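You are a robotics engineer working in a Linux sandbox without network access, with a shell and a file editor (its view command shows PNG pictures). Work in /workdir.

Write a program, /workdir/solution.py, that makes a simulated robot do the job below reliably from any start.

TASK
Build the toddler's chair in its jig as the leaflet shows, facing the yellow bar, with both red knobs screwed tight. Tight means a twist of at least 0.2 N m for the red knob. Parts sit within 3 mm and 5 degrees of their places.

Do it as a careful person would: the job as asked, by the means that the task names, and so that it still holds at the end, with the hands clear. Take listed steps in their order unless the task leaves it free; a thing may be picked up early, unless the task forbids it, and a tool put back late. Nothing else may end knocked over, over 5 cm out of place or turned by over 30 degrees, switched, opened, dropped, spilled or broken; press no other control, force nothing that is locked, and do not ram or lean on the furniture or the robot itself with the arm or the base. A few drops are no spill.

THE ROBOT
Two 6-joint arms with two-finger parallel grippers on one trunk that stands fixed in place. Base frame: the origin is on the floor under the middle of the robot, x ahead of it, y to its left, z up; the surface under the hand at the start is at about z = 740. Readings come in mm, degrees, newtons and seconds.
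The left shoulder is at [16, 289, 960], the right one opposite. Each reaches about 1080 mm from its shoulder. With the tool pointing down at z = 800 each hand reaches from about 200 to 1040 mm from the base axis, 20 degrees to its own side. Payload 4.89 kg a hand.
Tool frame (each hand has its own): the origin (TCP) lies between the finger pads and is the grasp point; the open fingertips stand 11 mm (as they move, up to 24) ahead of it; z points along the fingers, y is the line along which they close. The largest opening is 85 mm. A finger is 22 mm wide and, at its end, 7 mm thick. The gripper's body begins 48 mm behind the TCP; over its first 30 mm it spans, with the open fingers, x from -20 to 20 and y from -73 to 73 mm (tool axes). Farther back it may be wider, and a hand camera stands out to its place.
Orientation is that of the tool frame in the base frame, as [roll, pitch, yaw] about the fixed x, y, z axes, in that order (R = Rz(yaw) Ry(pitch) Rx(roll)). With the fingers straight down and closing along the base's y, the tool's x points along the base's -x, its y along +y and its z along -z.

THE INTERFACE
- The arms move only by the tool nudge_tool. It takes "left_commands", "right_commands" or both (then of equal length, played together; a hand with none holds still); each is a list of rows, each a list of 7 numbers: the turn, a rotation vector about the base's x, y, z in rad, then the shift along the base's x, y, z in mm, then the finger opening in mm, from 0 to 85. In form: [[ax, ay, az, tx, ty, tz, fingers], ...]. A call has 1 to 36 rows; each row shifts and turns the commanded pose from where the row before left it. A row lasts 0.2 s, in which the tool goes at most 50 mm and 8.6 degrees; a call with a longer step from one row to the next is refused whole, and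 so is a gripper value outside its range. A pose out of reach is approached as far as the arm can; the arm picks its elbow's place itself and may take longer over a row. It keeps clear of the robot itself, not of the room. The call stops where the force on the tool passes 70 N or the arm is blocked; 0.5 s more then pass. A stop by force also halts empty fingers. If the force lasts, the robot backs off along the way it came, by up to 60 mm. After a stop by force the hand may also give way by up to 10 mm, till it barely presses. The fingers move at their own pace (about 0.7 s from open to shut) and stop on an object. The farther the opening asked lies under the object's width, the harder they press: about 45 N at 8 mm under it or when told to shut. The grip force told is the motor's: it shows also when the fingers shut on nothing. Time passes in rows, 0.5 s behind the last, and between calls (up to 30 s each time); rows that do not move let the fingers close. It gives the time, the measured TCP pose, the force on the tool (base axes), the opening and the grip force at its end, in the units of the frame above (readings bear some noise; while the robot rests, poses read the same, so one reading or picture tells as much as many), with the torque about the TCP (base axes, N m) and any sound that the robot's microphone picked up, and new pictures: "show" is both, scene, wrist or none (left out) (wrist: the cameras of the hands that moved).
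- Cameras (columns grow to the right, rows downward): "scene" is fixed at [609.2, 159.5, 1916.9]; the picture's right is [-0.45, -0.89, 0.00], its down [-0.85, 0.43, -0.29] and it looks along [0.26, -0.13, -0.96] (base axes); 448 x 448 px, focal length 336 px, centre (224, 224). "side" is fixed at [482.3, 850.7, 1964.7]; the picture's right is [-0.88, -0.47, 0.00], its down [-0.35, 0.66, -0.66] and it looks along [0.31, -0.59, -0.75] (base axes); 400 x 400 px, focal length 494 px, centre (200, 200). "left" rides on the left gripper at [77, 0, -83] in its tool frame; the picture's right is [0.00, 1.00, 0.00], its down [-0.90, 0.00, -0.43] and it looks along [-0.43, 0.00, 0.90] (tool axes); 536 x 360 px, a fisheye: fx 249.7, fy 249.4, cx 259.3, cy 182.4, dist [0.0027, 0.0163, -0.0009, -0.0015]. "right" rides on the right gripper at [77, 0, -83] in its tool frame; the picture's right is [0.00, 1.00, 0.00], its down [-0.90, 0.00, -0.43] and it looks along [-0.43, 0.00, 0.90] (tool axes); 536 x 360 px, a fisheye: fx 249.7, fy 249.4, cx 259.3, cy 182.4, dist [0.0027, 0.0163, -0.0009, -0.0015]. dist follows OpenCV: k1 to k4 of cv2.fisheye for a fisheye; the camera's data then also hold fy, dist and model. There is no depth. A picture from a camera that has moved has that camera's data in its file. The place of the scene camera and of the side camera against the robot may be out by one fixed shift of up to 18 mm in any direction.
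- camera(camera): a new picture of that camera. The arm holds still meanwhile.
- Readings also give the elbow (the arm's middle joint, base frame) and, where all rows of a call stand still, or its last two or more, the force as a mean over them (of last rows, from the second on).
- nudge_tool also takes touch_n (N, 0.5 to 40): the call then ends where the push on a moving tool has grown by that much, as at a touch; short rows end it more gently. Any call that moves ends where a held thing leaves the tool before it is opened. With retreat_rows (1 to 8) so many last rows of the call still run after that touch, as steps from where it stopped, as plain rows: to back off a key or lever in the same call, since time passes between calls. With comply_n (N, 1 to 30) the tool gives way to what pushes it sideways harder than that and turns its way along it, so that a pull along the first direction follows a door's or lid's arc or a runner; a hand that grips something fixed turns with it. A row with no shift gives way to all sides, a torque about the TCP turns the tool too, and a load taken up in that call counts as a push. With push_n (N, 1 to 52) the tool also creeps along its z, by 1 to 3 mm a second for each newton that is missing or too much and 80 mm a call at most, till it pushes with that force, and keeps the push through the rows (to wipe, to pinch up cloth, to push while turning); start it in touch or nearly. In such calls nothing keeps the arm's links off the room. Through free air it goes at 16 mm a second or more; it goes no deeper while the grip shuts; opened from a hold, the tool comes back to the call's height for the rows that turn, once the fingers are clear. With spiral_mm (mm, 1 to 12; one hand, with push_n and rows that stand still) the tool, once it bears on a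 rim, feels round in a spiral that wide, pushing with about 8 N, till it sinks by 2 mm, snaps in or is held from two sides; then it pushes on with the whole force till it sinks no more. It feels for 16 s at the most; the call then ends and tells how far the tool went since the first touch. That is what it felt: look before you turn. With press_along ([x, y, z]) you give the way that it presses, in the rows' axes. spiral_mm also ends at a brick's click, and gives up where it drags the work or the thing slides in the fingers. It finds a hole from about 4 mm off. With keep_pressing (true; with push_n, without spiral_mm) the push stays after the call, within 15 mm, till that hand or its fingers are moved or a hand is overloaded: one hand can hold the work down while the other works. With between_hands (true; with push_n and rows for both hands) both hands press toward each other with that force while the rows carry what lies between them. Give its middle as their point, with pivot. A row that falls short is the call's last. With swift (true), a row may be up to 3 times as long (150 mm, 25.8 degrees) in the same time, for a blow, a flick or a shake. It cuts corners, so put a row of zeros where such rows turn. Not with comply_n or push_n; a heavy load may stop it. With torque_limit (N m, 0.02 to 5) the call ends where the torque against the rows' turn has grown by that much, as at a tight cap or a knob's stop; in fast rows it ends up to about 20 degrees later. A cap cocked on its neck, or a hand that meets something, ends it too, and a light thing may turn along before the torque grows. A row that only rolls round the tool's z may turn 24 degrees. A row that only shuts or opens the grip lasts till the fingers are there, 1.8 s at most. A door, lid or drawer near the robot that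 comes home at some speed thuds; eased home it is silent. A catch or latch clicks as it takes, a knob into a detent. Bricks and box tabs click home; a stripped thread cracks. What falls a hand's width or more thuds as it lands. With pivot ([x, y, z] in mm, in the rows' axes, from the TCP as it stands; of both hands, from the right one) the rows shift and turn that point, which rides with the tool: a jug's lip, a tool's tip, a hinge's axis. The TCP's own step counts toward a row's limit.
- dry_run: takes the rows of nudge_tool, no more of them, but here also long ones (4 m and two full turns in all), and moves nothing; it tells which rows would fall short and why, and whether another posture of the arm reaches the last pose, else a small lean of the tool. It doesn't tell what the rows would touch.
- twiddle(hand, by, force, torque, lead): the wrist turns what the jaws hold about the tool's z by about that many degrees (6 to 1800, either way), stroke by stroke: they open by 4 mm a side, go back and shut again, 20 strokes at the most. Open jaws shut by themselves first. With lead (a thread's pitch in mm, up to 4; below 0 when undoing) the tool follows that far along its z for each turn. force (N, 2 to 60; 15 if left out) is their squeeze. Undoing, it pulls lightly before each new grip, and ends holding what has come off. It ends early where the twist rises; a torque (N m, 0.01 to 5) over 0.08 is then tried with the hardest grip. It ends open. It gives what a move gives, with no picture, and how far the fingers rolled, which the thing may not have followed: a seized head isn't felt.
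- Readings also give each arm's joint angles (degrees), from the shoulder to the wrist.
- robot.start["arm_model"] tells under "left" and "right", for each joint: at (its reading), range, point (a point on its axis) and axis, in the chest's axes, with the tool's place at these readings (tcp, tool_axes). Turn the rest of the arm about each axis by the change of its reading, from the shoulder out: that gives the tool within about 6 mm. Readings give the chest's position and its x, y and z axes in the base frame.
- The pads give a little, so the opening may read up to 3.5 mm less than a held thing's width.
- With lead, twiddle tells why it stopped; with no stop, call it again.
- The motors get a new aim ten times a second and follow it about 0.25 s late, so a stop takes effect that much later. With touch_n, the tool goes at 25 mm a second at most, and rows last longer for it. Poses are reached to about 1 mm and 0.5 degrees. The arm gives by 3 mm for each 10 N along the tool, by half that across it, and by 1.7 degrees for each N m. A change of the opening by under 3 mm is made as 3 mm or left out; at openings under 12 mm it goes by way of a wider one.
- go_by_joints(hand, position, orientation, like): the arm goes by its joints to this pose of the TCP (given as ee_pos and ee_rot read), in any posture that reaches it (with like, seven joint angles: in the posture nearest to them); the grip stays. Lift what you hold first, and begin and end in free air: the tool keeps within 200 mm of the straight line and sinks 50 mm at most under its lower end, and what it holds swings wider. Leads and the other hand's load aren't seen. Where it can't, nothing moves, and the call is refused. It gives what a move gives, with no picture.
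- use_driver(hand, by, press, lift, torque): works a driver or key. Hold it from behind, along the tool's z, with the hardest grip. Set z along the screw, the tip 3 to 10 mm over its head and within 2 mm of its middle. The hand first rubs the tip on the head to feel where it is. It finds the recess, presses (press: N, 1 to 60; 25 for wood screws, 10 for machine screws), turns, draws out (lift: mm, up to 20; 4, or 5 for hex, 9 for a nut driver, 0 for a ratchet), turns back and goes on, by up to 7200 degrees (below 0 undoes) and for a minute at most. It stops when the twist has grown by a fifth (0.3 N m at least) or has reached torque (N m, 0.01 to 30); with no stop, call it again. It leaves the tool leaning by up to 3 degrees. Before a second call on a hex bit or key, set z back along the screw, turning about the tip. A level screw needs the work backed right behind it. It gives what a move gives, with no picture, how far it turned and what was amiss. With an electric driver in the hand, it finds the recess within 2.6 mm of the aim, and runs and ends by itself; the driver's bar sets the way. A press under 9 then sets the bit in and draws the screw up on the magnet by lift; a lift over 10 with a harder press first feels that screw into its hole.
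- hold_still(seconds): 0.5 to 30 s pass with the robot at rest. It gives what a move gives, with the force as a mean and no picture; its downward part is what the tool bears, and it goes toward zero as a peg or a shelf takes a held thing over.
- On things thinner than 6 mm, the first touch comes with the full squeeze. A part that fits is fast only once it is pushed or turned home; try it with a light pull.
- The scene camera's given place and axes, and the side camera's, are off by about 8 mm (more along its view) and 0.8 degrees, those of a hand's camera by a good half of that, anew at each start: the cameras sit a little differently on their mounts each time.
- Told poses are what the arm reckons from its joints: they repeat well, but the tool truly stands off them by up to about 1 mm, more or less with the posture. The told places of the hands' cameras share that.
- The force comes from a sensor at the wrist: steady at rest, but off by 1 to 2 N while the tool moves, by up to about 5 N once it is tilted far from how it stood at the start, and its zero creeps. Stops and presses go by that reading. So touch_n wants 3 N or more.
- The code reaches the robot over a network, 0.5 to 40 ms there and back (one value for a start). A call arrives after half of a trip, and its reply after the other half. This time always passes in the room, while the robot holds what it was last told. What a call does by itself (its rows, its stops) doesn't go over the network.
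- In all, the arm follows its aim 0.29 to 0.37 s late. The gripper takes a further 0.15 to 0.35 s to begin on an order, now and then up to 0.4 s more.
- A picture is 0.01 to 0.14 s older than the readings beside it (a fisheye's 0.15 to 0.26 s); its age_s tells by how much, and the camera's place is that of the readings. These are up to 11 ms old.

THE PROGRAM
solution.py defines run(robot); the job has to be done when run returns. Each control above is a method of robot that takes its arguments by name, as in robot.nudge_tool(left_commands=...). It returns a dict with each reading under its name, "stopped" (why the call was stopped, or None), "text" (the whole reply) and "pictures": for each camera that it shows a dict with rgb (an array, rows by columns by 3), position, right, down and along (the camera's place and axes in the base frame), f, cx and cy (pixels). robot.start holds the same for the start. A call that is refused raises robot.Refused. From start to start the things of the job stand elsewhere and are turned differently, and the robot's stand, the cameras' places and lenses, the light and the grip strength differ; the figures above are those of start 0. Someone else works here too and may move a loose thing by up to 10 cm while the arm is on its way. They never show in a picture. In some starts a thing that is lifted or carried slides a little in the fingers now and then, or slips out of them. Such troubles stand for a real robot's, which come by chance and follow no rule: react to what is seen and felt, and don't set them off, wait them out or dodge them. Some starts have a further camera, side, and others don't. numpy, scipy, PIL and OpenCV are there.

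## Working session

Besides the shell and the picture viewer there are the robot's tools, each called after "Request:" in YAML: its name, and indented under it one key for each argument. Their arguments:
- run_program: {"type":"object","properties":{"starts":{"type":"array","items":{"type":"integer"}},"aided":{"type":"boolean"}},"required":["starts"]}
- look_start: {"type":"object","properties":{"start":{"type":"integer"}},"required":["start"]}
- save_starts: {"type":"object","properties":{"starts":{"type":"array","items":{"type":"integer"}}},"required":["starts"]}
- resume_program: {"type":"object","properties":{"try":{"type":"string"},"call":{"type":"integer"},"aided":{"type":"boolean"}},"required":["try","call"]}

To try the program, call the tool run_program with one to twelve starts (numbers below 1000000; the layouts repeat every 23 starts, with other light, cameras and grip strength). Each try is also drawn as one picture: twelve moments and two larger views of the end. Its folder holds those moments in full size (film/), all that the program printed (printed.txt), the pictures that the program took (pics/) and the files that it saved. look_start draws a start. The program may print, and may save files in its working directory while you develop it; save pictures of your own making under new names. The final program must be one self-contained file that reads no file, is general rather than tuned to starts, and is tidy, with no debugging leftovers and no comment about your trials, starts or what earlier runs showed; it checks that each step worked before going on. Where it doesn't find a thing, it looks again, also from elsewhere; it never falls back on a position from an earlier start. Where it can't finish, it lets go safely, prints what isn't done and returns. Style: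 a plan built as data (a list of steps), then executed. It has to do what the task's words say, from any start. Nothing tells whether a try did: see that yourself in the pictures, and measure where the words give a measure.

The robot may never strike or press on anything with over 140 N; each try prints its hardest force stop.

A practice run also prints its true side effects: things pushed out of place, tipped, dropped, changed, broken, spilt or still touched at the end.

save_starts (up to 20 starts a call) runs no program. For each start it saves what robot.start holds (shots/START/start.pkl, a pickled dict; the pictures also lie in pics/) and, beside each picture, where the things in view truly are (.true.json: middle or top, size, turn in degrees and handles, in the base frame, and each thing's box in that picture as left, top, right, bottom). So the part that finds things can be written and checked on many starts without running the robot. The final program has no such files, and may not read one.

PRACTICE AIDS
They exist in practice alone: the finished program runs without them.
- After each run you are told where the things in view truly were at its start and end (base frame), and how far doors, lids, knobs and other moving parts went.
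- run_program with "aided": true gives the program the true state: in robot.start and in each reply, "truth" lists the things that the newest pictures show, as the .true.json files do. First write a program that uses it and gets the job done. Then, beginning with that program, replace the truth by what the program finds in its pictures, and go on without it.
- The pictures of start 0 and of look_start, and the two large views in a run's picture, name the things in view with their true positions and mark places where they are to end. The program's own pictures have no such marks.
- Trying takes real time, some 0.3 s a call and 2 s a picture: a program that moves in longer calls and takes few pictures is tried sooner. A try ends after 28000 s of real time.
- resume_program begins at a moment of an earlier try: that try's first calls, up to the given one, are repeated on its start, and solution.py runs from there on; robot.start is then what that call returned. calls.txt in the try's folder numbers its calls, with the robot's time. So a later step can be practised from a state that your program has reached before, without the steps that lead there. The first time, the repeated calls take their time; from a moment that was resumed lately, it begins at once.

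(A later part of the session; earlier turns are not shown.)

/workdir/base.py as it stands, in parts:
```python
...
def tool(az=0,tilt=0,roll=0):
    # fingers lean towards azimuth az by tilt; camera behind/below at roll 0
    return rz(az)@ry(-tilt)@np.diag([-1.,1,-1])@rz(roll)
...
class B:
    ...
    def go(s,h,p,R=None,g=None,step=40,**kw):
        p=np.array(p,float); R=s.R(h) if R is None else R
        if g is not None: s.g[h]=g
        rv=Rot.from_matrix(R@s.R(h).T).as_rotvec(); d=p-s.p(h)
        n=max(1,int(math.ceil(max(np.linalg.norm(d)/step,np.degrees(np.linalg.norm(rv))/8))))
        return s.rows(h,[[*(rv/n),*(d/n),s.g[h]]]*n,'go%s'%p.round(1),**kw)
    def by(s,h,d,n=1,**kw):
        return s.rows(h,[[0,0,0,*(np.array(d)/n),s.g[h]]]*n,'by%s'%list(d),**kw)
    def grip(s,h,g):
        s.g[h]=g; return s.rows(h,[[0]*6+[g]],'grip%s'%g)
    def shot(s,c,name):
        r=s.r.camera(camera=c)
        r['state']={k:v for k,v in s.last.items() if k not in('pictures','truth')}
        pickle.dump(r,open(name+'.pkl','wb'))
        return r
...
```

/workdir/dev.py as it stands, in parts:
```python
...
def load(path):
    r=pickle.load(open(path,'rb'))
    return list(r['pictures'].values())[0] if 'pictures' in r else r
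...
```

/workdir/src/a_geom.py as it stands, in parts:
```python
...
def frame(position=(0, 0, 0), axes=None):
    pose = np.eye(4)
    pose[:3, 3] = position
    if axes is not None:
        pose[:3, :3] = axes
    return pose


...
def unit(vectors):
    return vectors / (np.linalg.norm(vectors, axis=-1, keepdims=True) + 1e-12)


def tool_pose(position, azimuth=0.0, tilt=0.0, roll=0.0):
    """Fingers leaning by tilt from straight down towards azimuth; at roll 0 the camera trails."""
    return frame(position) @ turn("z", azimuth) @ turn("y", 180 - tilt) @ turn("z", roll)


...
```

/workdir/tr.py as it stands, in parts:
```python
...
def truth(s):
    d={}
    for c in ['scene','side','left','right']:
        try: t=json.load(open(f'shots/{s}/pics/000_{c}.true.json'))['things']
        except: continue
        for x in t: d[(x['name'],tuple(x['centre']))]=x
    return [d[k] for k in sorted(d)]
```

```bash
cd /workdir && cat src/b_parts.py && cat src/c_vision.py && cat lib.py && cat dev.py tr.py mont.py
```

```text
# ---------------------------------------------------------------------------
# The kit. Each part has z up and its origin in the middle of its underside.
# The jig's x points from the yellow bar to the chair's back.
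# ---------------------------------------------------------------------------

TABLE_Z = 740.0
LEG_SPOTS = [(70, 85), (70, -85), (-70, 85), (-70, -85)]
BACK_X, POST_Y, SPINDLE_Y = 91.0, (96.0, -96.0), (48.0, 0.0, -48.0)


def bore(diameter, z, at=(0, 0)):
    return rod(diameter, z, at, HOLE)


SHAPES = {
    "table": Shape([box(4000, 4000, (-30, 0), TABLE, False)]),
    "jig": Shape([box(200, 236, (0, 24), GREY), box((-116, -100), 120, (0, 24), YELLOW)],
                 [bore(29, (6, 24), at) for at in LEG_SPOTS]),
    "rack": Shape([box((-60, 60), (-160, 160), (0, 20), WHITE), box((-120, -60), (-160, -106), (0, 20), WHITE)]),
    "stand": Shape([box(150, (48, 62), (0, 22), GREY, False), box(150, (-62, -48), (0, 22), GREY, False)]),
    "leg": Shape([rod(28, (0, 52)), rod(23, (52, 136)), rod(14, (136, 150))]),
    "side": Shape([box(180, 36, (0, 8)), box((12.5, 90), 36, (8, 16)), box((-90, -12.5), 36, (8, 16))],
                  [bore(24, (0, 16), (x, 0)) for x in (-70, 70)]),
    "cross": Shape([box(226, 24, (8, 16)), box(133, 24, (0, 8)), box((103.5, 113), 24, (0, 8)),
                    box((-113, -103.5), 24, (0, 8))]),
    "seat": Shape([box(220, 232, (0, 16))],
                  [bore(15, (0, 16), (x - 10, y)) for x, y in LEG_SPOTS]
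                  + [bore(10, (0, 16), (BACK_X, y)) for y in SPINDLE_Y]
                  + [box((BACK_X - 7.5, BACK_X + 7.5), (y - 7.5, y + 7.5), (0, 16), HOLE) for y in POST_Y]),
    "post": Shape([box(14, 14, (0, 15)), box(22, 22, (15, 165)), rod(12, (165, 198)), rod(5, (198, 211), material=METAL)]),
    "spindle": Shape([rod(9, (0, 15)), rod(15, (15, 165)), rod(9, (165, 180))]),
    "rail": Shape([box(232, 24, (0, 34))], [bore(13, (0, 34), (y, 0)) for y in POST_Y]),
    "knob": Shape([rod(27, (3, 19), material=RED), rod(16, (0, 25), material=RED, edges=False)]),
}


def pad_tip(opening):
    """How far the fingertips stand ahead of the TCP."""
    return math.sqrt(57.15 ** 2 - (opening / 2 - 5.3) ** 2) - 32.6


def link(start, end, width, thickness, side):
    """A gripper link between two (y, z) points of the tool frame."""
    (y0, z0), (y1, z1) = start, end
    pose = shift(0, side * (y0 + y1) / 2, (z0 + z1) / 2) @ turn("x", math.degrees(math.atan2(z1 - z0, side * (y1 - y0))))
    return Solid(pose, (width / 2, math.hypot(y1 - y0, z1 - z0) / 2 + 4, thickness / 2), BLACK, edges=False)


def gripper_shape(opening):
    """The gripper with its camera and the wrist behind it, in the tool frame."""
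    y, tip = opening / 2, pad_tip(opening)
    heel = tip - 37.5
    knuckle = (np.interp(opening, (0, 25, 40, 85), (56, 61, 62.5, 63)), -np.interp(opening, (0, 25, 40, 85), (67, 74, 78, 90)))
    solids = [box(36, 44, (-70, -48), BLACK, False), box(40, 86, (-105, -64), BLACK, False),
              rod(76, (-242, -104), material=BLACK, edges=False), box((-57, -30), 34, (-125, -83), BLACK, False),
              Solid(shift(82, 0, -100) @ turn("y", -25), (14, 17, 13), BLACK, edges=False),
              Solid(shift(53, 0, -118) @ turn("y", -25), (18, 12, 5), BLACK, edges=False)]
    for side in (-1, 1):
        solids += [box(22, (side * y, side * (y + 7)), (heel, tip), PAD),
                   box(20, (side * (y + 7), side * (y + 13)), (heel, tip - 6), BLACK, False),
                   link((y + 7, heel - 4), (y + 27, heel - 12), 29, 13, side),
                   link((y + 27, heel - 12), knuckle, 29, 13, side),
                   link((y + 7, heel - 7), (13, -85), 40, 13, side)]
    return Shape(solids)


# ---------------------------------------------------------------------------
# Vision: the edges of the shapes are fitted to the colour edges of pictures
# ---------------------------------------------------------------------------

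class Mount:
    """How a camera truly sits against its told place, as a pose in the told camera frame."""

    def __init__(self):
        self.pose = np.eye(4)


class View:
    """One picture with the tool poses and grippers of its moment."""

    def __init__(self, picture, mount, tools, grippers, hand=None):
        self.picture, self.mount, self.tools, self.grippers, self.hand = picture, mount, tools, grippers, hand
        axes = np.array([picture["right"], picture["down"], picture["along"]], float).T
        self.told = frame(picture["position"], Rotation.from_matrix(axes).as_matrix())
        self.pose = np.eye(4)
        self.image = cv2.GaussianBlur(np.asarray(picture["rgb"], np.float32), (0, 0), 0.6)

    def camera(self):
        return self.told @ self.mount.pose @ self.pose

    def pose_of(self, thing):
        return thing.pose if thing.hand is None else self.tools[thing.hand] @ thing.pose

    def pixels(self, local):
        """Pixels of points given in the camera frame."""
        p = self.picture
        if p.get("model") == "fisheye":
            radius = np.hypot(local[..., 0], local[..., 1]) + 1e-9
            angle = np.arctan2(radius, local[..., 2])
            scale = angle * np.polyval([*p["dist"][::-1], 1.0], np.minimum(angle, 1.5) ** 2) / radius
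        else:
            scale = 1 / np.maximum(local[..., 2], 1e-3)
        return local[..., :2] * scale[..., None] * (p["f"], p.get("fy", p["f"])) + (p["cx"], p["cy"])

    def project(self, points):
        return self.pixels(apply(inverse(self.camera()), points))

    def covers(self, pixels, margin=4):
        height, width = self.image.shape[:2]
        inside = (pixels >= margin).all(-1) & (pixels < (width - 1 - margin, height - 1 - margin)).all(-1)
        if self.picture.get("model") == "fisheye":
            off = np.linalg.norm(pixels - (self.picture["cx"], self.picture["cy"]), axis=-1)
            inside &= off < 1.04 * self.picture["f"] - margin
        return inside

    def colours(self, pixels, image=None):
        flat = np.asarray(pixels, np.float32).reshape(-1, pixels.shape[-2], 2)
        image = self.image if image is None else image
        values = cv2.remap(image, flat, None, cv2.INTER_LINEAR, borderMode=cv2.BORDER_REPLICATE)
        return values.reshape(pixels.shape[:-1] + image.shape[2:])


class Expected:
    """What a view should show, given the things that are known."""

    def __init__(self, view, things):
        self.things = list(things) + [g for g in view.grippers.values() if g not in things]
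        posed = [(thing, view.pose_of(thing)) for thing in self.things]
        self.solids, self.holes = Solids(posed), Solids(posed, holes=True)
        self.eye = view.camera()[:3, 3]

    def along(self, rays):
        """Distance, index of the thing, material and colour that each ray meets."""
        distance, index, facing = self.solids.cast(self.eye, rays)
        owner = np.where(index < 0, -1, self.solids.owner[index])
        material = np.where(index < 0, UNKNOWN, self.solids.material[index])
        points = self.eye + rays * np.minimum(distance, 1e5)[:, None]
        for thing in np.intersect1d(owner, self.holes.owner):
            which = np.flatnonzero(owner == thing)
            inner = points[which] + 0.05 * rays[which]
            material[which[self.holes.distances(inner, self.holes.owner == thing).min(0) < 0]] = HOLE
        shade = np.where(material == HOLE, 1.0, 0.76 + 0.24 * facing)
        return distance, owner, material, COLOURS[material] * shade[:, None]


class Edges:
    """Samples of a thing's edges that a view should show, with the colour change across each."""

    def __init__(self, view, thing, expected, spacing=4.0):
        self.view, self.thing = view, thing
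        pose, eye = view.pose_of(thing), expected.eye
        focal = view.picture["f"]
        step = spacing * max(np.linalg.norm(pose[:3, 3] - eye), 110) / focal
        local, tangents = thing.shape.edge_samples(apply(inverse(pose), eye), min(step, 8.0))
        points = apply(pose, local)
        keep = view.covers(view.project(points))
        local, points, tangents = local[keep], points[keep], tangents[keep] @ pose[:3, :3].T
        distance = np.linalg.norm(points - eye, axis=1)
        rays = unit(points - eye)
        across = unit(np.cross(rays, tangents))
        index = expected.things.index(thing)
        offsets = np.array([-3.5, -1.3, 1.3, 3.5]) / focal
        probes = unit(rays[None] + offsets[:, None, None] * across[None]).reshape(-1, 3)
        far, owner, material, colour = (a.reshape(4, len(rays), *a.shape[1:]) for a in expected.along(probes))
        slack = 5 + 5 * distance / focal
        keep = (far[1:3] > distance - slack).all(0)
        keep &= ((owner[1:3] == index) & (far[1:3] < distance + slack)).any(0)
        keep &= (material[1:3] != UNKNOWN).all(0)
        keep &= ~(np.isin(material, (BLACK, PAD)) & (owner != index)).any(0)
        if thing.kind == "gripper":
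            keep &= (material != BLACK).all(0)
        change = colour[2] - colour[1]
        keep &= np.linalg.norm(change, axis=1) > 30
        keep &= ~((material[1:3] == HOLE).any(0) & (owner[1] != owner[2]))
        self.local, self.change = local[keep], unit(change[keep])
        self.crease = (material[1] == material[2])[keep]
        self.on_hole = (material[1:3] == HOLE).any(0)[keep]
        pixels = view.project(points[keep])
        along = unit(view.project(points[keep] + 0.1 * tangents[keep]) - pixels)
        self.normal = np.c_[-along[:, 1], along[:, 0]]
        side = np.einsum("ij,ij->i", view.project(points[keep] + 0.1 * across[keep]) - pixels, self.normal)
        self.normal *= np.sign(side)[:, None]
        self.found, self.weight = pixels, np.zeros(len(pixels))

    def points(self):
        return apply(self.view.pose_of(self.thing), self.local)

    def match(self, reach):
        """Find the picture's edge within reach pixels of each sample."""
        if not len(self.local):
            return
        pixels = self.view.project(self.points())
        offsets = np.arange(-reach - 1.5, reach + 1.51, 0.5)
        along = np.c_[self.normal[:, 1], -self.normal[:, 0]][:, None]
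        lines = pixels[:, None] + offsets[None, :, None] * self.normal[:, None]
        profile = sum(self.view.colours(lines + k * along) for k in (-1, 0, 1)) / 3
        rise = profile[:, 4:] - profile[:, :-4]
        signed = np.einsum("nkc,nc->nk", rise, self.change)
        size = np.linalg.norm(rise, axis=2)
        offsets = offsets[2:-2]
        peak = np.zeros(size.shape, bool)
        peak[:, 1:-1] = (size[:, 1:-1] >= size[:, :-2]) & (size[:, 1:-1] > size[:, 2:])
        merit = np.where(peak & (signed > 0.3 * size), np.sqrt(np.maximum(signed, 0)), 0)
        best = np.clip((merit * np.exp(-0.5 * (offsets / reach) ** 2)).argmax(1), 1, len(offsets) - 2)
        rows = np.arange(len(best))
        a, b, c = size[rows, best - 1], size[rows, best], size[rows, best + 1]
        offset = offsets[best] + 0.25 * np.clip((a - c) / np.minimum(a - 2 * b + c, -1e-6), -1, 1)
        self.found = pixels + offset[:, None] * self.normal
        self.weight = np.clip((merit[rows, best] ** 2 - 7) / 25, 0, 1) * np.where(self.crease, 0.4, 1.0)

    def misses(self):
        return np.einsum("ij,ij->i", self.view.project(self.points()) - self.found, self.normal)

    def support(self, which=slice(None)):
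        """The share of the outline that the picture confirms, and the number of samples."""
        good = ((np.abs(self.misses()) < 1.2) & (self.weight > 0.05))[which][~self.crease[which]]
        return (float(good.mean()) if len(good) else 0.0), len(good)


def spreads(x=0.0, y=0.0, z=0.0, roll=0.0, pitch=0.0, yaw=0.0):
    """How far a pose may be off along and about its own axes; zero holds it fixed."""
    return np.array([x, y, z, *np.radians([roll, pitch, yaw])])


def fit(pairs, free, things, reaches=(8, 5, 3, 2), pivots=None):
    """Move the poses in free (owner: spreads) till the (view, thing) pairs match their pictures.

    Returns the edges of each pair and the remaining spread of each free pose.
    """
    owners = list(free)
    pivots = {owner: frame((pivots or {}).get(owner, (0, 0, 0))) for owner in owners}
    sigma = np.concatenate([np.maximum(free[owner], 1e-7) for owner in owners])
    moved, edges, system = np.zeros(len(sigma)), [], np.eye(len(sigma))
    for reach in reaches:
        expected = {view: Expected(view, things) for view in {view for view, _ in pairs}}
        edges = [Edges(view, thing, expected[view]) for view, thing in pairs]
        for e in edges:
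            e.match(reach)
        for scale in (0.5, 0.3, 0.2):
            system, pull = np.eye(len(sigma)), -moved / sigma
            for e in edges:
                if not len(e.local):
                    continue
                view, to_camera = e.view, inverse(e.view.camera())
                local = apply(to_camera, e.points())
                slope = np.stack([np.einsum("ij,ij->i", view.pixels(local + d) - view.pixels(local - d), e.normal)
                                  for d in 0.05 * np.eye(3)], 1) / 0.1
                jacobian = np.zeros((len(local), len(sigma)))
                for k, owner in enumerate(owners):
                    if owner is e.thing:
                        own = slope @ (to_camera @ view.pose_of(owner))[:3, :3]
                        jacobian[:, 6 * k:6 * k + 6] = np.c_[own, np.cross(e.local - pivots[owner][:3, 3], own)]
                    elif owner is view.mount or (owner is view and e.thing.hand != view.hand):
                        jacobian[:, 6 * k:6 * k + 6] = -np.c_[slope, np.cross(local, slope)]
                miss = e.misses()
                weight = e.weight / (1 + (miss / max(0.5, scale * reach)) ** 2) ** 2
                jacobian *= sigma
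                system += jacobian.T @ (weight[:, None] * jacobian)
                pull -= jacobian.T @ (weight * miss)
            step = np.linalg.solve(system, pull) * sigma
            moved += step
            for k, owner in enumerate(owners):
                owner.pose = owner.pose @ pivots[owner] @ twist(step[6 * k:6 * k + 6]) @ inverse(pivots[owner])
    left = np.sqrt(np.diag(np.linalg.inv(system))) * sigma
    return edges, {owner: left[6 * k:6 * k + 6] for k, owner in enumerate(owners)}
import glob,pickle
for _f in sorted(glob.glob('/workdir/src/[a-y]_*.py')): exec(compile(open(_f).read(),_f,'exec'))
from PIL import Image, ImageDraw
from dev import tile
MOUNTS={c:Mount() for c in('left','right','scene','side')}
def mkview(pic,cam,state,mounts=MOUNTS):
    tools={h:frame(state[h+'_ee_pos'],Rotation.from_euler('xyz',state[h+'_ee_rot'],degrees=True).as_matrix()) for h in HANDS}
    gr={h:Thing('gripper',gripper_shape(state[h+'_finger_gap']),np.eye(4),h) for h in HANDS}
    return View(pic,mounts[cam],tools,gr,cam if cam in HANDS else None)
def loadview(path,mounts=MOUNTS):
    r=pickle.load(open(path,'rb')); cam=list(r['pictures'])[0]
    return mkview(r['pictures'][cam],cam,r['state'],mounts)
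def T(kind,x,y,z,yaw=0): return Thing(kind,SHAPES[kind],shift(x,y,z)@turn('z',yaw))
def pstr(P): return '%s rpy%s'%(P[:3,3].round(2),Rotation.from_matrix(P[:3,:3]).as_euler('xyz',degrees=True).round(2))
def overlay(view,edges,sc=2,crop=None,label=''):
    im=Image.fromarray(np.asarray(view.picture['rgb'])); im=im.resize((im.width*sc,im.height*sc),Image.BICUBIC); d=ImageDraw.Draw(im)
    for e in edges:
        if e.view is not view or not len(e.local): continue
        px=(view.project(e.points())+0.5)*sc; m=e.misses()
        for p,mi,w in zip(px,m,e.weight):
            c=(0,0,255) if w<0.05 else (0,200,0) if abs(mi)<0.6 else (255,140,0) if abs(mi)<1.2 else (255,0,0)
            d.rectangle([p[0]-1,p[1]-1,p[0],p[1]],fill=c)
    if crop: im=im.crop([c*sc for c in crop])
    if view.hand: im=im.rotate(180)
    ImageDraw.Draw(im).text((4,4),label,fill=(255,0,255))
    return im
import numpy as np, pickle, cv2, json
from PIL import Image, ImageDraw
def load(path):
    r=pickle.load(open(path,'rb'))
    return list(r['pictures'].values())[0] if 'pictures' in r else r
def proj(p,X,C=None,R=None):
    C=np.array(p['position']) if C is None else C
    R=np.array([p['right'],p['down'],p['along']]) if R is None else R
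    q=(X-C)@R.T
    if 'dist' in p:
        r=np.hypot(q[...,0],q[...,1])+1e-9; th=np.arctan2(r,q[...,2]); k=p['dist']; t2=th*th
        d=th*(1+t2*(k[0]+t2*(k[1]+t2*(k[2]+t2*k[3]))))/r
        return np.stack([p['f']*d*q[...,0]+p['cx'],p['fy']*d*q[...,1]+p['cy']],-1)
    return np.stack([p['f']*q[...,0]/q[...,2]+p['cx'],p['f']*q[...,1]/q[...,2]+p['cy']],-1)
def ortho(p,o,u,v,ur,vr,sc,grid=10,**k):
    # plane o+a*u+b*v ; a to the right, b up
    a=np.arange(ur[0],ur[1],1/sc); b=np.arange(vr[1],vr[0],-1/sc)
    X=np.array(o)+a[None,:,None]*np.array(u)+b[:,None,None]*np.array(v)
    uv=proj(p,X,**k).astype(np.float32)
    im=Image.fromarray(cv2.remap(p['rgb'],uv[...,0],uv[...,1],cv2.INTER_CUBIC)); d=ImageDraw.Draw(im,'RGBA')
    if grid:
        for t in range(int(np.ceil(ur[0]/grid))*grid,int(ur[1]),grid):
            d.line([((t-ur[0])*sc,0),((t-ur[0])*sc,im.height)],fill=(255,0,255,70)); 
            if t%(2*grid)==0: d.text(((t-ur[0])*sc,0),str(t),fill=(255,0,0))
        for t in range(int(np.ceil(vr[0]/grid))*grid,int(vr[1]),grid):
            d.line([(0,(vr[1]-t)*sc),(im.width,(vr[1]-t)*sc)],fill=(255,0,255,70)); 
            if t%(2*grid)==0: d.text((0,(vr[1]-t)*sc),str(t),fill=(255,0,0))
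    return im
def tile(ims,cols,out='v/a.png'):
    w=max(i.width for i in ims); h=max(i.height for i in ims)
    W=Image.new('RGB',(w*cols,h*((len(ims)+cols-1)//cols)))
    for i,im in enumerate(ims): W.paste(im,(w*(i%cols),h*(i//cols)))
    W.save(out)
import json,pickle
def truth(s):
    d={}
    for c in ['scene','side','left','right']:
        try: t=json.load(open(f'shots/{s}/pics/000_{c}.true.json'))['things']
        except: continue
        for x in t: d[(x['name'],tuple(x['centre']))]=x
    return [d[k] for k in sorted(d)]
import sys,pickle
from PIL import Image, ImageDraw
def mont(d,names,out='v/a.png',cols=3,sc=1,rot=True,crop=None):
    ims=[]
    for n in names:
        r=pickle.load(open(f'{d}/{n}.pkl','rb'))
        p=list(r['pictures'].values())[0] if 'pictures' in r else r
        im=Image.fromarray(p['rgb'])
        if rot: im=im.rotate(180)
        if crop: im=im.crop(crop)
        im=im.resize((int(im.width*sc),int(im.height*sc)),Image.LANCZOS); ImageDraw.Draw(im).text((4,4),n,fill=(255,0,0)); ims.append(im)
    w,h=ims[0].size
    W=Image.new('RGB',(w*cols,h*((len(ims)+cols-1)//cols)))
    for i,im in enumerate(ims): W.paste(im,(w*(i%cols),h*(i//cols)))
    W.save(out)
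```

View /workdir/start0/pics/000_scene.png

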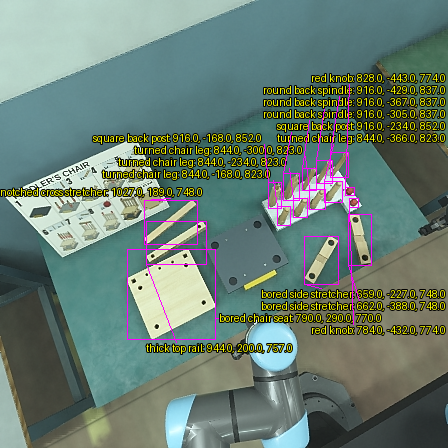

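```bash
cd /workdir && sed -n '/^def run/,$p' solution.py; tail -20 runs/010_start0/log.txt; tail -5 runs/010_start0/calls.txt; ls runs/010_start0; python -c "
from tr import truth
for t in truth(0): print(t)
" | head -30
```

```text
def run(robot):
    b=B(robot); h='left'; b.g[h]=10
    b.go(h,[850,280,960]); b.go(h,[635,60,960]); b.go(h,[635,60,775]);b.by(h,[0,0,-14],5,touch_n=6); b.grip(h,44); b.by(h,[0,0,80],4)
    b.go(h,[635,0,830],tool(-90,0)); b.go(h,[635,0,765],step=12); b.grip(h,10); b.by(h,[0,0,180],6); b.shot(h,'a2')
    b.go(h,[801.5,0,940]); b.go(h,[801.5,1,845]); b.shot(h,'a3'); b.by(h,[0,0,-28],10,touch_n=10); b.shot(h,'a4'); b.by(h,[0,0,0],3)
    b.grip(h,40); b.by(h,[0,0,130],5); b.shot(h,'a5'); b.truth('cross')
    b.go(h,[600,290,1000],tool(0,0))
    b.go('right',[660,20,900],tool(70,45))
    b.go(h,[600,290,900],tool(0,64,90),40)
    b.go(h,[650,290,800],step=20); b.go(h,[655,290,779.5],step=10); b.shot(h,'s0')
    b.go(h,[690,290,779.5],step=5,touch_n=4); b.shot('right','s1')
    # lift and level about the contact point
    n=12; rv=np.radians([0,-12,0])/n
    b.rows(h,[[*rv,5/n,0,45/n,40]]*n,'lift',pivot=[-10,0,-17]); b.shot('right','s2'); b.truth('seat')
    b.grip(h,0); b.shot('right','s3'); b.truth('seat')
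    rv=np.radians([0,-14,0])/n
    b.rows(h,[[*rv,0,0,20/n,0]]*n,'level'); b.by(h,[0,0,0],3); b.shot('right','s4'); b.shot(h,'s5'); b.truth('seat')
    b.by(h,[0,0,90],8); robot.hold_still(seconds=10); b.by(h,[0,0,0],3);  b.shot('right','s6'); b.truth('seat')
231s l by[0, 0, 0] [801.9, 0.2, 827.2] [-179.9, 0.1, 89.9] F [-0.1, -0.2, -0.4] T [0.02, 0.02, -0.01] g 24.0 45.0  
232s l grip40 [801.9, 0.2, 827.3] [-179.9, 0.1, 89.9] F [0.4, 0.0, 0.2] T [-0.01, 0.02, 0.02] g 40.0 0.0  
234s l by[0, 0, 130] [802.1, 0.4, 957.1] [-179.9, 0.1, 89.9] F [0.3, -0.3, -0.7] T [0.03, 0.02, 0.0] g 40.0 0.0  
   TRUE notched cross stretcher [800.0, 0.0, 804.0] -90.0 0 [796.0, 812.0]
237s l go[ 600.  290. 1000.] [600.3, 290.0, 1000.5] [-180.0, -0.2, 179.9] F [0.0, -0.2, -0.2] T [0.03, -0.03, 0.0] g 40.0 0.1  
240s r go[660.  20. 900.] [659.1, 20.4, 900.9] [-179.7, 44.7, -109.7] F [-0.1, 1.9, 0.2] T [-0.19, -0.03, -0.07] g 56.4 0.1  
244s l go[600. 290. 900.] [598.5, 289.4, 900.4] [116.1, 0.4, 90.1] F [-0.9, 0.4, 1.7] T [-0.01, 0.14, 0.0] g 40.0 0.1  
246s l go[650. 290. 800.] [650.2, 290.3, 799.0] [116.1, 0.6, 90.1] F [-0.5, 0.7, 1.7] T [-0.03, 0.17, -0.05] g 40.0 0.0  
247s l go[655.  290.  779.5] [655.5, 290.2, 780.0] [116.1, 0.6, 90.1] F [-0.7, 0.8, 1.8] T [-0.03, 0.17, -0.04] g 40.0 0.1  
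249s l go[690.  290.  779.5] [689.9, 290.2, 779.6] [116.1, 0.6, 90.1] F [-0.9, 0.6, 1.8] T [-0.04, 0.15, -0.04] g 40.0 0.0  
252s l lift [690.9, 289.9, 826.6] [104.0, 0.2, 90.0] F [-0.5, 0.3, -0.8] T [0.02, 0.22, -0.01] g 40.0 1.3  
   TRUE bored chair seat [796.0, 290.0, 789.0] -90.0 13 [756.0, 822.0]
254s l grip0 [691.1, 290.1, 826.9] [105.0, 0.2, 90.0] F [-0.7, 0.8, 1.7] T [-0.02, 0.76, -0.05] g 15.9 44.7  
   TRUE bored chair seat [800.0, 290.0, 796.0] -90.0 16 [758.0, 834.0]
257s l level [690.6, 289.8, 848.0] [90.2, 0.5, 90.0] F [-0.8, 1.1, -3.3] T [0.03, 0.89, -0.1] g 15.9 44.6  
259s l by[0, 0, 0] [690.7, 289.8, 848.0] [90.3, 0.4, 90.0] F [-0.6, 1.4, -3.5] T [0.03, 0.87, -0.14] g 15.9 44.8  
   TRUE bored chair seat [804.0, 290.0, 846.0] -90.0 1 [835.0, 857.0]
262s l by[0, 0, 90] [690.7, 290.4, 936.4] [89.6, 0.2, 90.0] F [-0.7, 0.8, -3.2] T [0.03, 0.89, -0.05] g 15.9 44.8  
274s l by[0, 0, 0] [690.7, 290.4, 936.5] [89.6, 0.2, 90.0] F [-0.4, 0.9, -3.1] T [0.03, 0.9, -0.05] g 15.9 44.3  
   TRUE bored chair seat [804.0, 290.0, 936.0] -90.0 1 [926.0, 945.0]
186 261.9 s nudge_tool
187 272.4 s hold_still
188 273.7 s nudge_tool
189 273.7 s camera
190 273.7 s camera
a2.pkl
a3.pkl
a4.pkl
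a5.pkl
calls.txt
film
film.png
log.txt
pics
printed.txt
s0.pkl
s1.pkl
s2.pkl
s3.pkl
s4.pkl
s5.pkl
s6.pkl
solution.py
{'name': 'bored chair seat', 'centre': [790.0, 290.0, 770.0], 'size': [232.0, 220.0, 16.0], 'yaw': -90.0, 'tilt': 0, 'foot_top_z': [762.0, 778.0], 'box': [499, 188, 549, 263]}
{'name': 'bored side stretcher', 'centre': [659.0, -227.0, 748.0], 'size': [180.0, 36.0, 16.0], 'yaw': -60.0, 'tilt': 0, 'foot_top_z': [740.0, 756.0], 'box': [365, 136, 457, 210]}
{'name': 'bored side stretcher', 'centre': [662.0, -388.0, 748.0], 'size': [180.0, 36.0, 16.0], 'yaw': -20.0, 'tilt': 0, 'foot_top_z': [740.0, 756.0], 'box': [291, 114, 365, 229]}
{'name': 'notched cross stretcher', 'centre': [1027.0, 189.0, 748.0], 'size': [226.0, 24.0, 16.0], 'yaw': -75.0, 'tilt': 0, 'foot_top_z': [740.0, 756.0], 'box': [462, 271, 506, 297]}
{'name': 'red knob', 'centre': [784.0, -432.0, 774.0], 'size': [27.0, 27.0, 25.0], 'yaw': -90.0, 'tilt': 0, 'foot_top_z': [762.0, 787.0], 'box': [285, 241, 303, 260]}
{'name': 'red knob', 'centre': [828.0, -443.0, 774.0], 'size': [27.0, 27.0, 25.0], 'yaw': -89.0, 'tilt': 0, 'foot_top_z': [762.0, 787.0], 'box': [277, 261, 294, 277]}
{'name': 'round back spindle', 'centre': [916.0, -429.0, 837.0], 'size': [18.0, 18.0, 180.0], 'yaw': -90.0, 'tilt': 0, 'foot_top_z': [747.0, 927.0], 'box': [283, 291, 304, 355]}
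{'name': 'round back spindle', 'centre': [916.0, -367.0, 837.0], 'size': [18.0, 18.0, 180.0], 'yaw': -90.0, 'tilt': 0, 'foot_top_z': [747.0, 927.0], 'box': [309, 288, 347, 361]}
{'name': 'round back spindle', 'centre': [916.0, -305.0, 837.0], 'size': [18.0, 18.0, 180.0], 'yaw': -90.0, 'tilt': 0, 'foot_top_z': [747.0, 927.0], 'box': [335, 284, 379, 359]}
{'name': 'square back post', 'centre': [916.0, -234.0, 852.0], 'size': [22.0, 22.0, 211.0], 'yaw': -90.0, 'tilt': 0, 'foot_top_z': [747.0, 958.0]}
{'name': 'square back post', 'centre': [916.0, -168.0, 852.0], 'size': [22.0, 22.0, 211.0], 'yaw': -90.0, 'tilt': 0, 'foot_top_z': [747.0, 958.0]}
{'name': 'thick top rail', 'centre': [944.0, 200.0, 757.0], 'size': [232.0, 24.0, 34.0], 'yaw': -83.0, 'tilt': 0, 'foot_top_z': [740.0, 774.0], 'box': [463, 252, 523, 287]}
{'name': 'turned chair leg', 'centre': [844.0, -366.0, 823.0], 'size': [28.0, 28.0, 150.0], 'yaw': -90.0, 'tilt': 0, 'foot_top_z': [748.0, 898.0], 'box': [313, 261, 354, 336]}
{'name': 'turned chair leg', 'centre': [844.0, -300.0, 823.0], 'size': [28.0, 28.0, 150.0], 'yaw': -90.0, 'tilt': 0, 'foot_top_z': [748.0, 898.0], 'box': [343, 263, 390, 332]}
{'name': 'turned chair leg', 'centre': [844.0, -234.0, 823.0], 'size': [28.0, 28.0, 150.0], 'yaw': -90.0, 'tilt': 0, 'foot_top_z': [748.0, 898.0]}
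{'name': 'turned chair leg', 'centre': [844.0, -168.0, 823.0], 'size': [28.0, 28.0, 150.0], 'yaw': -90.0, 'tilt': 0, 'foot_top_z': [748.0, 898.0], 'box': [402, 249, 450, 303]}
```

```bash
cd /workdir && python -c "
import pickle,pprint
s=pickle.load(open('shots/0/start.pkl','rb'))
for h in ('left','right'):
    m=s['arm_model'][h]
    for k,v in m.items():
        if isinstance(v,list) and isinstance(v[0],dict):
            for j in v: print(j)
        else: print(k,v)
import numpy as np
for i in range(0,40,3):
    s=pickle.load(open(f'shots/{i}/start.pkl','rb'))
    m=s['arm_model']
    print(i,s['chest position'],s['left_ee_pos'],s['right_ee_pos'],[ (m[h]['joints'][0]['point'],m[h]['joints'][1]['point']) for h in m] if 'joints' in m['left'] else '')
"; ls v pics | head -50
```

```text
at [18.61, 10.25, 0.0, 89.8, 100.12, 89.93, 18.67]
range [[-170.0, 170.0], [-95.0, 112.0], [0.0, 0.0], [2.0, 164.0], [-66.0, 273.0], [-170.0, 170.0], [-175.0, 175.0]]
point [[60.0, 420.0, 0.0], [16.0, 289.2, 0.0], [16.0, 289.2, 0.0], [129.4, 389.2, 418.2], [495.2, 266.1, 349.8], [454.7, 145.7, 349.8], [549.6, 113.7, 250.0]]
axis [[0.0, 0.0, -1.0], [0.3191, 0.9477, 0.0], [0.0, 0.0, 0.0], [0.3191, 0.9477, 0.0], [-0.3191, -0.9477, 0.0], [0.9477, -0.3191, 0.0012], [-0.0008, 0.0015, 1.0]]
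slides [False, False, False, False, False, False, False]
tcp [549.7, 113.4, 107.9]
tool_axes [[-1.0, -0.0011, -0.0008], [-0.0011, 1.0, -0.0015], [0.0008, -0.0015, -1.0]]
at [-21.45, 6.25, 0.0, 104.34, 110.64, 89.97, -21.42]
range [[-170.0, 170.0], [-95.0, 112.0], [0.0, 0.0], [2.0, 164.0], [-66.0, 273.0], [-170.0, 170.0], [-175.0, 175.0]]
point [[60.0, -420.0, 0.0], [110.5, -291.6, 0.0], [110.5, -291.6, 0.0], [105.6, -430.4, 422.5], [447.2, -564.6, 284.6], [493.6, -446.4, 284.6], [586.8, -483.0, 184.7]]
axis [[0.0, 0.0, 1.0], [0.3657, 0.9307, 0.0], [0.0, 0.0, 0.0], [0.3657, 0.9307, 0.0], [-0.3657, -0.9307, 0.0], [-0.9307, 0.3657, -0.0008], [0.0009, 0.0001, -1.0]]
slides [False, False, False, False, False, False, False]
tcp [586.9, -482.9, 42.6]
tool_axes [[-1.0, 0.0006, -0.0009], [0.0006, 1.0, 0.0001], [0.0009, 0.0001, -1.0]]
0 [-0.1, 0.1, 960.1] [549.7, 113.5, 1068.0] [587.0, -482.9, 1002.6] 
3 [0.0, -0.0, 960.0] [662.0, 198.6, 1053.3] [574.9, -425.6, 1106.6] 
6 [-0.1, 0.0, 960.1] [506.5, 240.7, 1081.0] [613.2, -350.4, 1109.4] 
9 [-0.1, 0.0, 959.9] [559.1, 41.0, 1063.3] [535.7, -493.1, 1064.8] 
12 [-0.0, -0.0, 959.9] [659.2, 164.0, 1022.8] [621.9, -433.8, 1058.9] 
15 [0.1, -0.1, 960.1] [540.6, 147.8, 1034.3] [567.2, -481.2, 1034.1] 
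18 [-0.1, 0.0, 959.9] [542.5, 141.0, 1074.5] [599.5, -301.4, 1022.0] 
21 [-0.0, 0.1, 959.9] [585.4, 203.5, 1075.6] [659.1, -374.2, 1084.3] 
24 [-0.1, -0.0, 960.0] [555.3, 75.3, 1020.1] [542.7, -450.3, 1042.7] 
27 [-0.0, -0.3, 960.1] [605.9, 209.5, 1031.3] [533.5, -338.5, 1035.5] 
30 [0.1, -0.0, 960.1] [550.3, 105.6, 1067.7] [702.8, -357.0, 1045.4] 
33 [-0.0, 0.2, 959.9] [540.2, 149.3, 1040.0] [585.1, -344.8, 1097.0] 
36 [-0.0, -0.0, 959.9] [538.3, 156.2, 1065.5] [538.0, -340.9, 1046.6] 
39 [0.1, -0.0, 960.0] [533.0, 174.1, 1088.7] [493.9, -264.8, 1086.2] 
pics:

v:
a.png
b.png
c.png
left.png
m0.png
m1.png
right.png
scene.png
side.png
```

```bash
cd /workdir && cat > src/d_arm.py <<'EOF'


# ---------------------------------------------------------------------------
# The arms: where their links lie for a pose of the tool
# ---------------------------------------------------------------------------

SHOULDER = {"left": np.array([60.0, 420.0, 960.0]), "right": np.array([60.0, -420.0, 960.0])}
UPPER_ARM, FOREARM, WRIST_OFFSET, WRIST_LINK, TOOL_LENGTH = 425.0, 392.0, 134.0, 100.0, 242.0


class Postures:
    """The arm of one hand at each of several tool poses."""

    def __init__(self, hand, poses):
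        poses = np.asarray(poses).reshape(-1, 4, 4)
        side, x, z = (1 if hand == "left" else -1), poses[:, :3, 0], poses[:, :3, 2]
        self.wrist = poses[:, :3, 3] - TOOL_LENGTH * z
        out = self.wrist - SHOULDER[hand]
        radius = np.maximum(np.hypot(out[:, 0], out[:, 1]), WRIST_OFFSET + 1)
        swing = np.arctan2(out[:, 1], out[:, 0]) + side * np.arcsin(WRIST_OFFSET / radius)
        ahead = np.c_[np.cos(swing), np.sin(swing), np.zeros(len(swing))]
        normal = np.cross(UP, ahead)
        link_axis = unit(np.cross(z, normal))
        self.bend = self.wrist - WRIST_LINK * link_axis
        self.forearm_end = self.bend + side * WRIST_OFFSET * normal
        span = self.forearm_end - SHOULDER[hand]
        forward, rise = np.einsum("ij,ij->i", span, ahead), span[:, 2]
        stretch = np.hypot(forward, rise)
        cosine = (stretch ** 2 + UPPER_ARM ** 2 - FOREARM ** 2) / (2 * stretch * UPPER_ARM)
        upper = np.arctan2(forward, rise) - np.arccos(np.clip(cosine, -1, 1))
        self.elbow = SHOULDER[hand] + UPPER_ARM * (np.sin(upper)[:, None] * ahead + np.cos(upper)[:, None] * UP)
        self.inward = -side * normal
        lower = self.forearm_end - self.elbow
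        lower = np.arctan2(np.einsum("ij,ij->i", lower, ahead), lower[:, 2])
        raised = np.arctan2(link_axis[:, 2], np.einsum("ij,ij->i", link_axis, ahead))
        pitch = np.degrees(lower + raised)
        sideways = np.degrees(np.arcsin(np.clip(np.einsum("ij,ij->i", z, normal), -1, 1)))
        self.roll = np.degrees(np.arctan2(np.einsum("ij,ij->i", np.cross(-link_axis, x), z),
                                          np.einsum("ij,ij->i", -link_axis, x)))
        self.spare = np.min([UPPER_ARM + FOREARM - 3 - stretch, stretch - 250, radius - 230,
                             3 * (168 - np.abs(self.roll)), 3 * (66 - np.abs(sideways)),
                             3 * (pitch + 55), 3 * (260 - pitch)], 0)
EOF
cat > /tmp/k.py <<'EOF'
from lib import *
for h,jy,y in (('right',0,-96),('right',150,-96),('left',-50,96),('left',0,96),('left',150,96),('right',-50,-96)):
    print(h,jy,y)
    for tilt in (0,15,20,25,30,40,50,60,75,90):
        az=np.arange(-180,180,5)
        P=Postures(h,[tool_pose((901,jy+y,1093),a,tilt) for a in az])
        ok=az[P.spare>0]
        print('  ',tilt,(ok.min(),ok.max(),len(ok)*5) if len(ok) else None, P.spare.max().round())
s=pickle.load(open('shots/0/start.pkl','rb'))
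for h in HANDS:
    P=Postures(h,frame(s[h+'_ee_pos'],Rotation.from_euler('xyz',s[h+'_ee_rot'],degrees=True).as_matrix()))
    print(P.elbow,P.roll,P.forearm_end,P.bend,P.spare,s[h+'_elbow'])
EOF
python -c "exec(open('/tmp/k.py').read())"; ls runs/*/pics | head -30
```

```text
right 0 -96
   0 None -62.0
   15 (np.int64(-5), np.int64(45), 55) 7.0
   20 (np.int64(-25), np.int64(65), 95) 29.0
   25 (np.int64(-35), np.int64(75), 115) 51.0
   30 (np.int64(-40), np.int64(80), 125) 72.0
   40 (np.int64(-50), np.int64(90), 145) 110.0
   50 (np.int64(-55), np.int64(90), 150) 141.0
   60 (np.int64(-55), np.int64(95), 155) 164.0
   75 (np.int64(-40), np.int64(65), 110) 176.0
   90 (np.int64(-35), np.int64(60), 100) 138.0
right 150 -96
   0 None -121.0
   15 None -52.0
   20 None -30.0
   25 None -9.0
   30 (np.int64(5), np.int64(50), 50) 12.0
   40 (np.int64(-15), np.int64(75), 95) 49.0
   50 (np.int64(-25), np.int64(85), 115) 79.0
   60 (np.int64(-30), np.int64(90), 125) 101.0
   75 (np.int64(-25), np.int64(75), 105) 114.0
   90 (np.int64(-15), np.int64(70), 90) 102.0
left -50 96
   0 None -79.0
   15 None -10.0
   20 (np.int64(-50), np.int64(5), 60) 12.0
   25 (np.int64(-65), np.int64(20), 90) 33.0
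   30 (np.int64(-75), np.int64(30), 110) 54.0
   40 (np.int64(-85), np.int64(40), 130) 92.0
   50 (np.int64(-90), np.int64(45), 140) 123.0
   60 (np.int64(-95), np.int64(50), 150) 145.0
   75 (np.int64(-70), np.int64(40), 115) 159.0
   90 (np.int64(-65), np.int64(35), 105) 139.0
left 0 96
   0 None -62.0
   15 (np.int64(-45), np.int64(5), 55) 7.0
   20 (np.int64(-65), np.int64(25), 95) 29.0
   25 (np.int64(-75), np.int64(35), 115) 51.0
   30 (np.int64(-80), np.int64(40), 125) 72.0
   40 (np.int64(-90), np.int64(50), 145) 110.0
   50 (np.int64(-90), np.int64(55), 150) 141.0
   60 (np.int64(-95), np.int64(55), 155) 164.0
   75 (np.int64(-65), np.int64(40), 110) 176.0
   90 (np.int64(-60), np.int64(35), 100) 138.0
left 150 96
   0 None -23.0
   15 (np.int64(-80), np.int64(60), 145) 46.0
   20 (np.int64(-85), np.int64(65), 155) 68.0
   25 (np.int64(-85), np.int64(65), 155) 90.0
   30 (np.int64(-90), np.int64(70), 165) 111.0
   40 (np.int64(-90), np.int64(70), 165) 150.0
   50 (np.int64(-90), np.int64(75), 170) 180.0
   60 (np.int64(-90), np.int64(75), 170) 190.0
   75 (np.int64(-55), np.int64(50), 110) 179.0
   90 (np.int64(-50), np.int64(45), 100) 125.0
right -50 -96
   0 None -46.0
   15 (np.int64(-30), np.int64(65), 100) 22.0
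   20 (np.int64(-40), np.int64(75), 120) 45.0
   25 (np.int64(-45), np.int64(80), 130) 67.0
   30 (np.int64(-50), np.int64(85), 140) 87.0
   40 (np.int64(-55), np.int64(90), 150) 126.0
   50 (np.int64(-60), np.int64(95), 160) 158.0
   60 (np.int64(-65), np.int64(95), 165) 179.0
   75 (np.int64(-45), np.int64(65), 115) 185.0
   90 (np.int64(-40), np.int64(60), 105) 134.0
[[ 131.76161366  395.86425738 1378.20178949]] [-18.68947698] [[ 497.6337283   272.8096779  1309.94370428]] [[ 454.91656546  145.80084357 1309.94370428]] [197.71581923] [129.0, 389.0, 1378.1]
[[ 103.02152316 -436.90130387 1382.47898702]] [-21.44769647] [[ 444.50520172 -571.0555363  1244.43718467]] [[ 493.50259752 -446.3348275  1244.43718467]] [197.89030439] [106.0, -430.0, 1382.1]
runs/003_start22/pics:
000_left.json
000_left.png
000_right.json
000_right.png
000_scene.json
000_scene.png
000_side.json
000_side.png

runs/004_start0/pics:
000_left.json
000_left.png
000_right.json
000_right.png
000_scene.json
000_scene.png
000_side.json
000_side.png
003_left.json
003_left.png
005_left.json
005_left.png
008_left.json
008_left.png
010_left.json
010_left.png
012_left.json
012_left.png
014_left.json
```

```bash
cd /workdir && cat base.py > solution.py && cat >> solution.py <<'EOF'
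def run(robot):
    b=B(robot); h='left'; b.g[h]=0; b.g['right']=56
    b.go('right',[620,-260,1000],tool(70,45))
    b.go('right',[700,-215,930],tool(70,55)); 
    b.go(h,[696.7,0.4,936],step=20); b.shot('right','t0'); b.truth('seat')
    b.go(h,[696.7,0.4,910],step=10); b.shot('right','t1'); b.shot(h,'t1l'); b.truth('seat')
    for i in range(8):
        b.by(h,[0,0,-3],2,touch_n=8); b.truth('seat')
        if b.last['stopped']: break
    b.shot('right','t2'); b.by(h,[0,0,0],3)
    b.grip(h,34); b.truth('seat'); b.by(h,[-60,0,0],6); b.truth('seat'); b.shot('right','t3'); b.truth('leg')
    b.go(h,[600,250,1000],tool(0,45))
    h='right'
    b.go(h,[700,-168,960],tool(0,60),44)
    b.go(h,[850,-168,880],tool(0,60)); b.shot(h,'p0')
    b.go(h,[909,-168,851],step=10,touch_n=5); b.shot(h,'p1'); b.grip(h,8); b.truth('post')
    b.by(h,[0,0,40],8); b.by(h,[0,0,140],6); b.shot(h,'p2'); b.truth('post')
    b.go(h,[894,-96,1030]); b.go(h,[894,-96,1006],step=10); b.shot(h,'p3'); b.truth('post')
    b.by(h,[0,0,-26],13,touch_n=8); b.shot(h,'p4'); b.truth('post')
    b.by(h,[0,0,0],3)
    b.grip(h,40); b.truth('post'); b.by(h,[-52,0,30],6); b.shot(h,'p5'); b.truth('post')
EOF
```

```text
(no output)
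```

Request:
resume_program:
  try: "010_start0"
  call: 190
  aided: true

```text
start 0: the program ran to its end; ended at 320 s after 58 calls; force stops 0; side effects: none; picture: runs/011_start0/film.png
truly, at the start (base frame, mm): turned chair leg middle [844.0, -168.0, 823.0], turned -90.0 degrees; turned chair leg middle [844.0, -234.0, 823.0], turned -90.0 degrees; turned chair leg middle [844.0, -300.0, 823.0], turned -90.0 degrees; turned chair leg middle [844.0, -366.0, 823.0], turned -90.0 degrees; bored side stretcher middle [659.0, -227.0, 748.0], turned -60.0 degrees; bored side stretcher middle [662.0, -388.0, 748.0], turned -20.0 degrees; notched cross stretcher middle [1027.0, 189.0, 748.0], turned -75.0 degrees; bored chair seat middle [790.0, 290.0, 770.0], turned -90.0 degrees; square back post middle [916.0, -168.0, 852.0], turned -90.0 degrees; square back post middle [916.0, -234.0, 852.0], turned -90.0 degrees; round back spindle middle [916.0, -305.0, 837.0], turned -90.0 degrees; round back spindle middle [916.0, -367.0, 837.0], turned -90.0 degrees; round back spindle middle [916.0, -429.0, 837.0], turned -90.0 degrees; thick top rail middle [944.0, 200.0, 757.0], turned -83.0 degrees; red knob middle [828.0, -443.0, 774.0], turned -89.0 degrees; red knob middle [784.0, -432.0, 774.0], turned -90.0 degrees
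truly, at the end (base frame, mm): turned chair leg middle [870.0, 85.0, 821.0], turned -65.0 degrees; turned chair leg middle [870.0, -85.0, 821.0], turned -64.0 degrees; turned chair leg middle [730.0, 85.0, 821.0], turned -65.0 degrees; turned chair leg middle [730.0, -85.0, 821.0], turned -64.0 degrees; bored side stretcher middle [800.0, -85.0, 804.0], turned 0.0 degrees; bored side stretcher middle [800.0, 85.0, 804.0], turned 0.0 degrees; notched cross stretcher middle [800.0, 0.0, 804.0], turned -90.0 degrees; bored chair seat middle [810.0, 0.0, 888.0], turned -90.0 degrees; square back post middle [916.0, -168.0, 852.0], turned -90.0 degrees; square back post middle [916.0, -234.0, 852.0], turned -90.0 degrees; round back spindle middle [916.0, -305.0, 837.0], turned -90.0 degrees; round back spindle middle [916.0, -367.0, 837.0], turned -90.0 degrees; round back spindle middle [916.0, -429.0, 837.0], turned -90.0 degrees; thick top rail middle [944.0, 200.0, 757.0], turned -83.0 degrees; red knob middle [828.0, -443.0, 774.0], turned -89.0 degrees; red knob middle [784.0, -432.0, 774.0], turned -90.0 degrees
```

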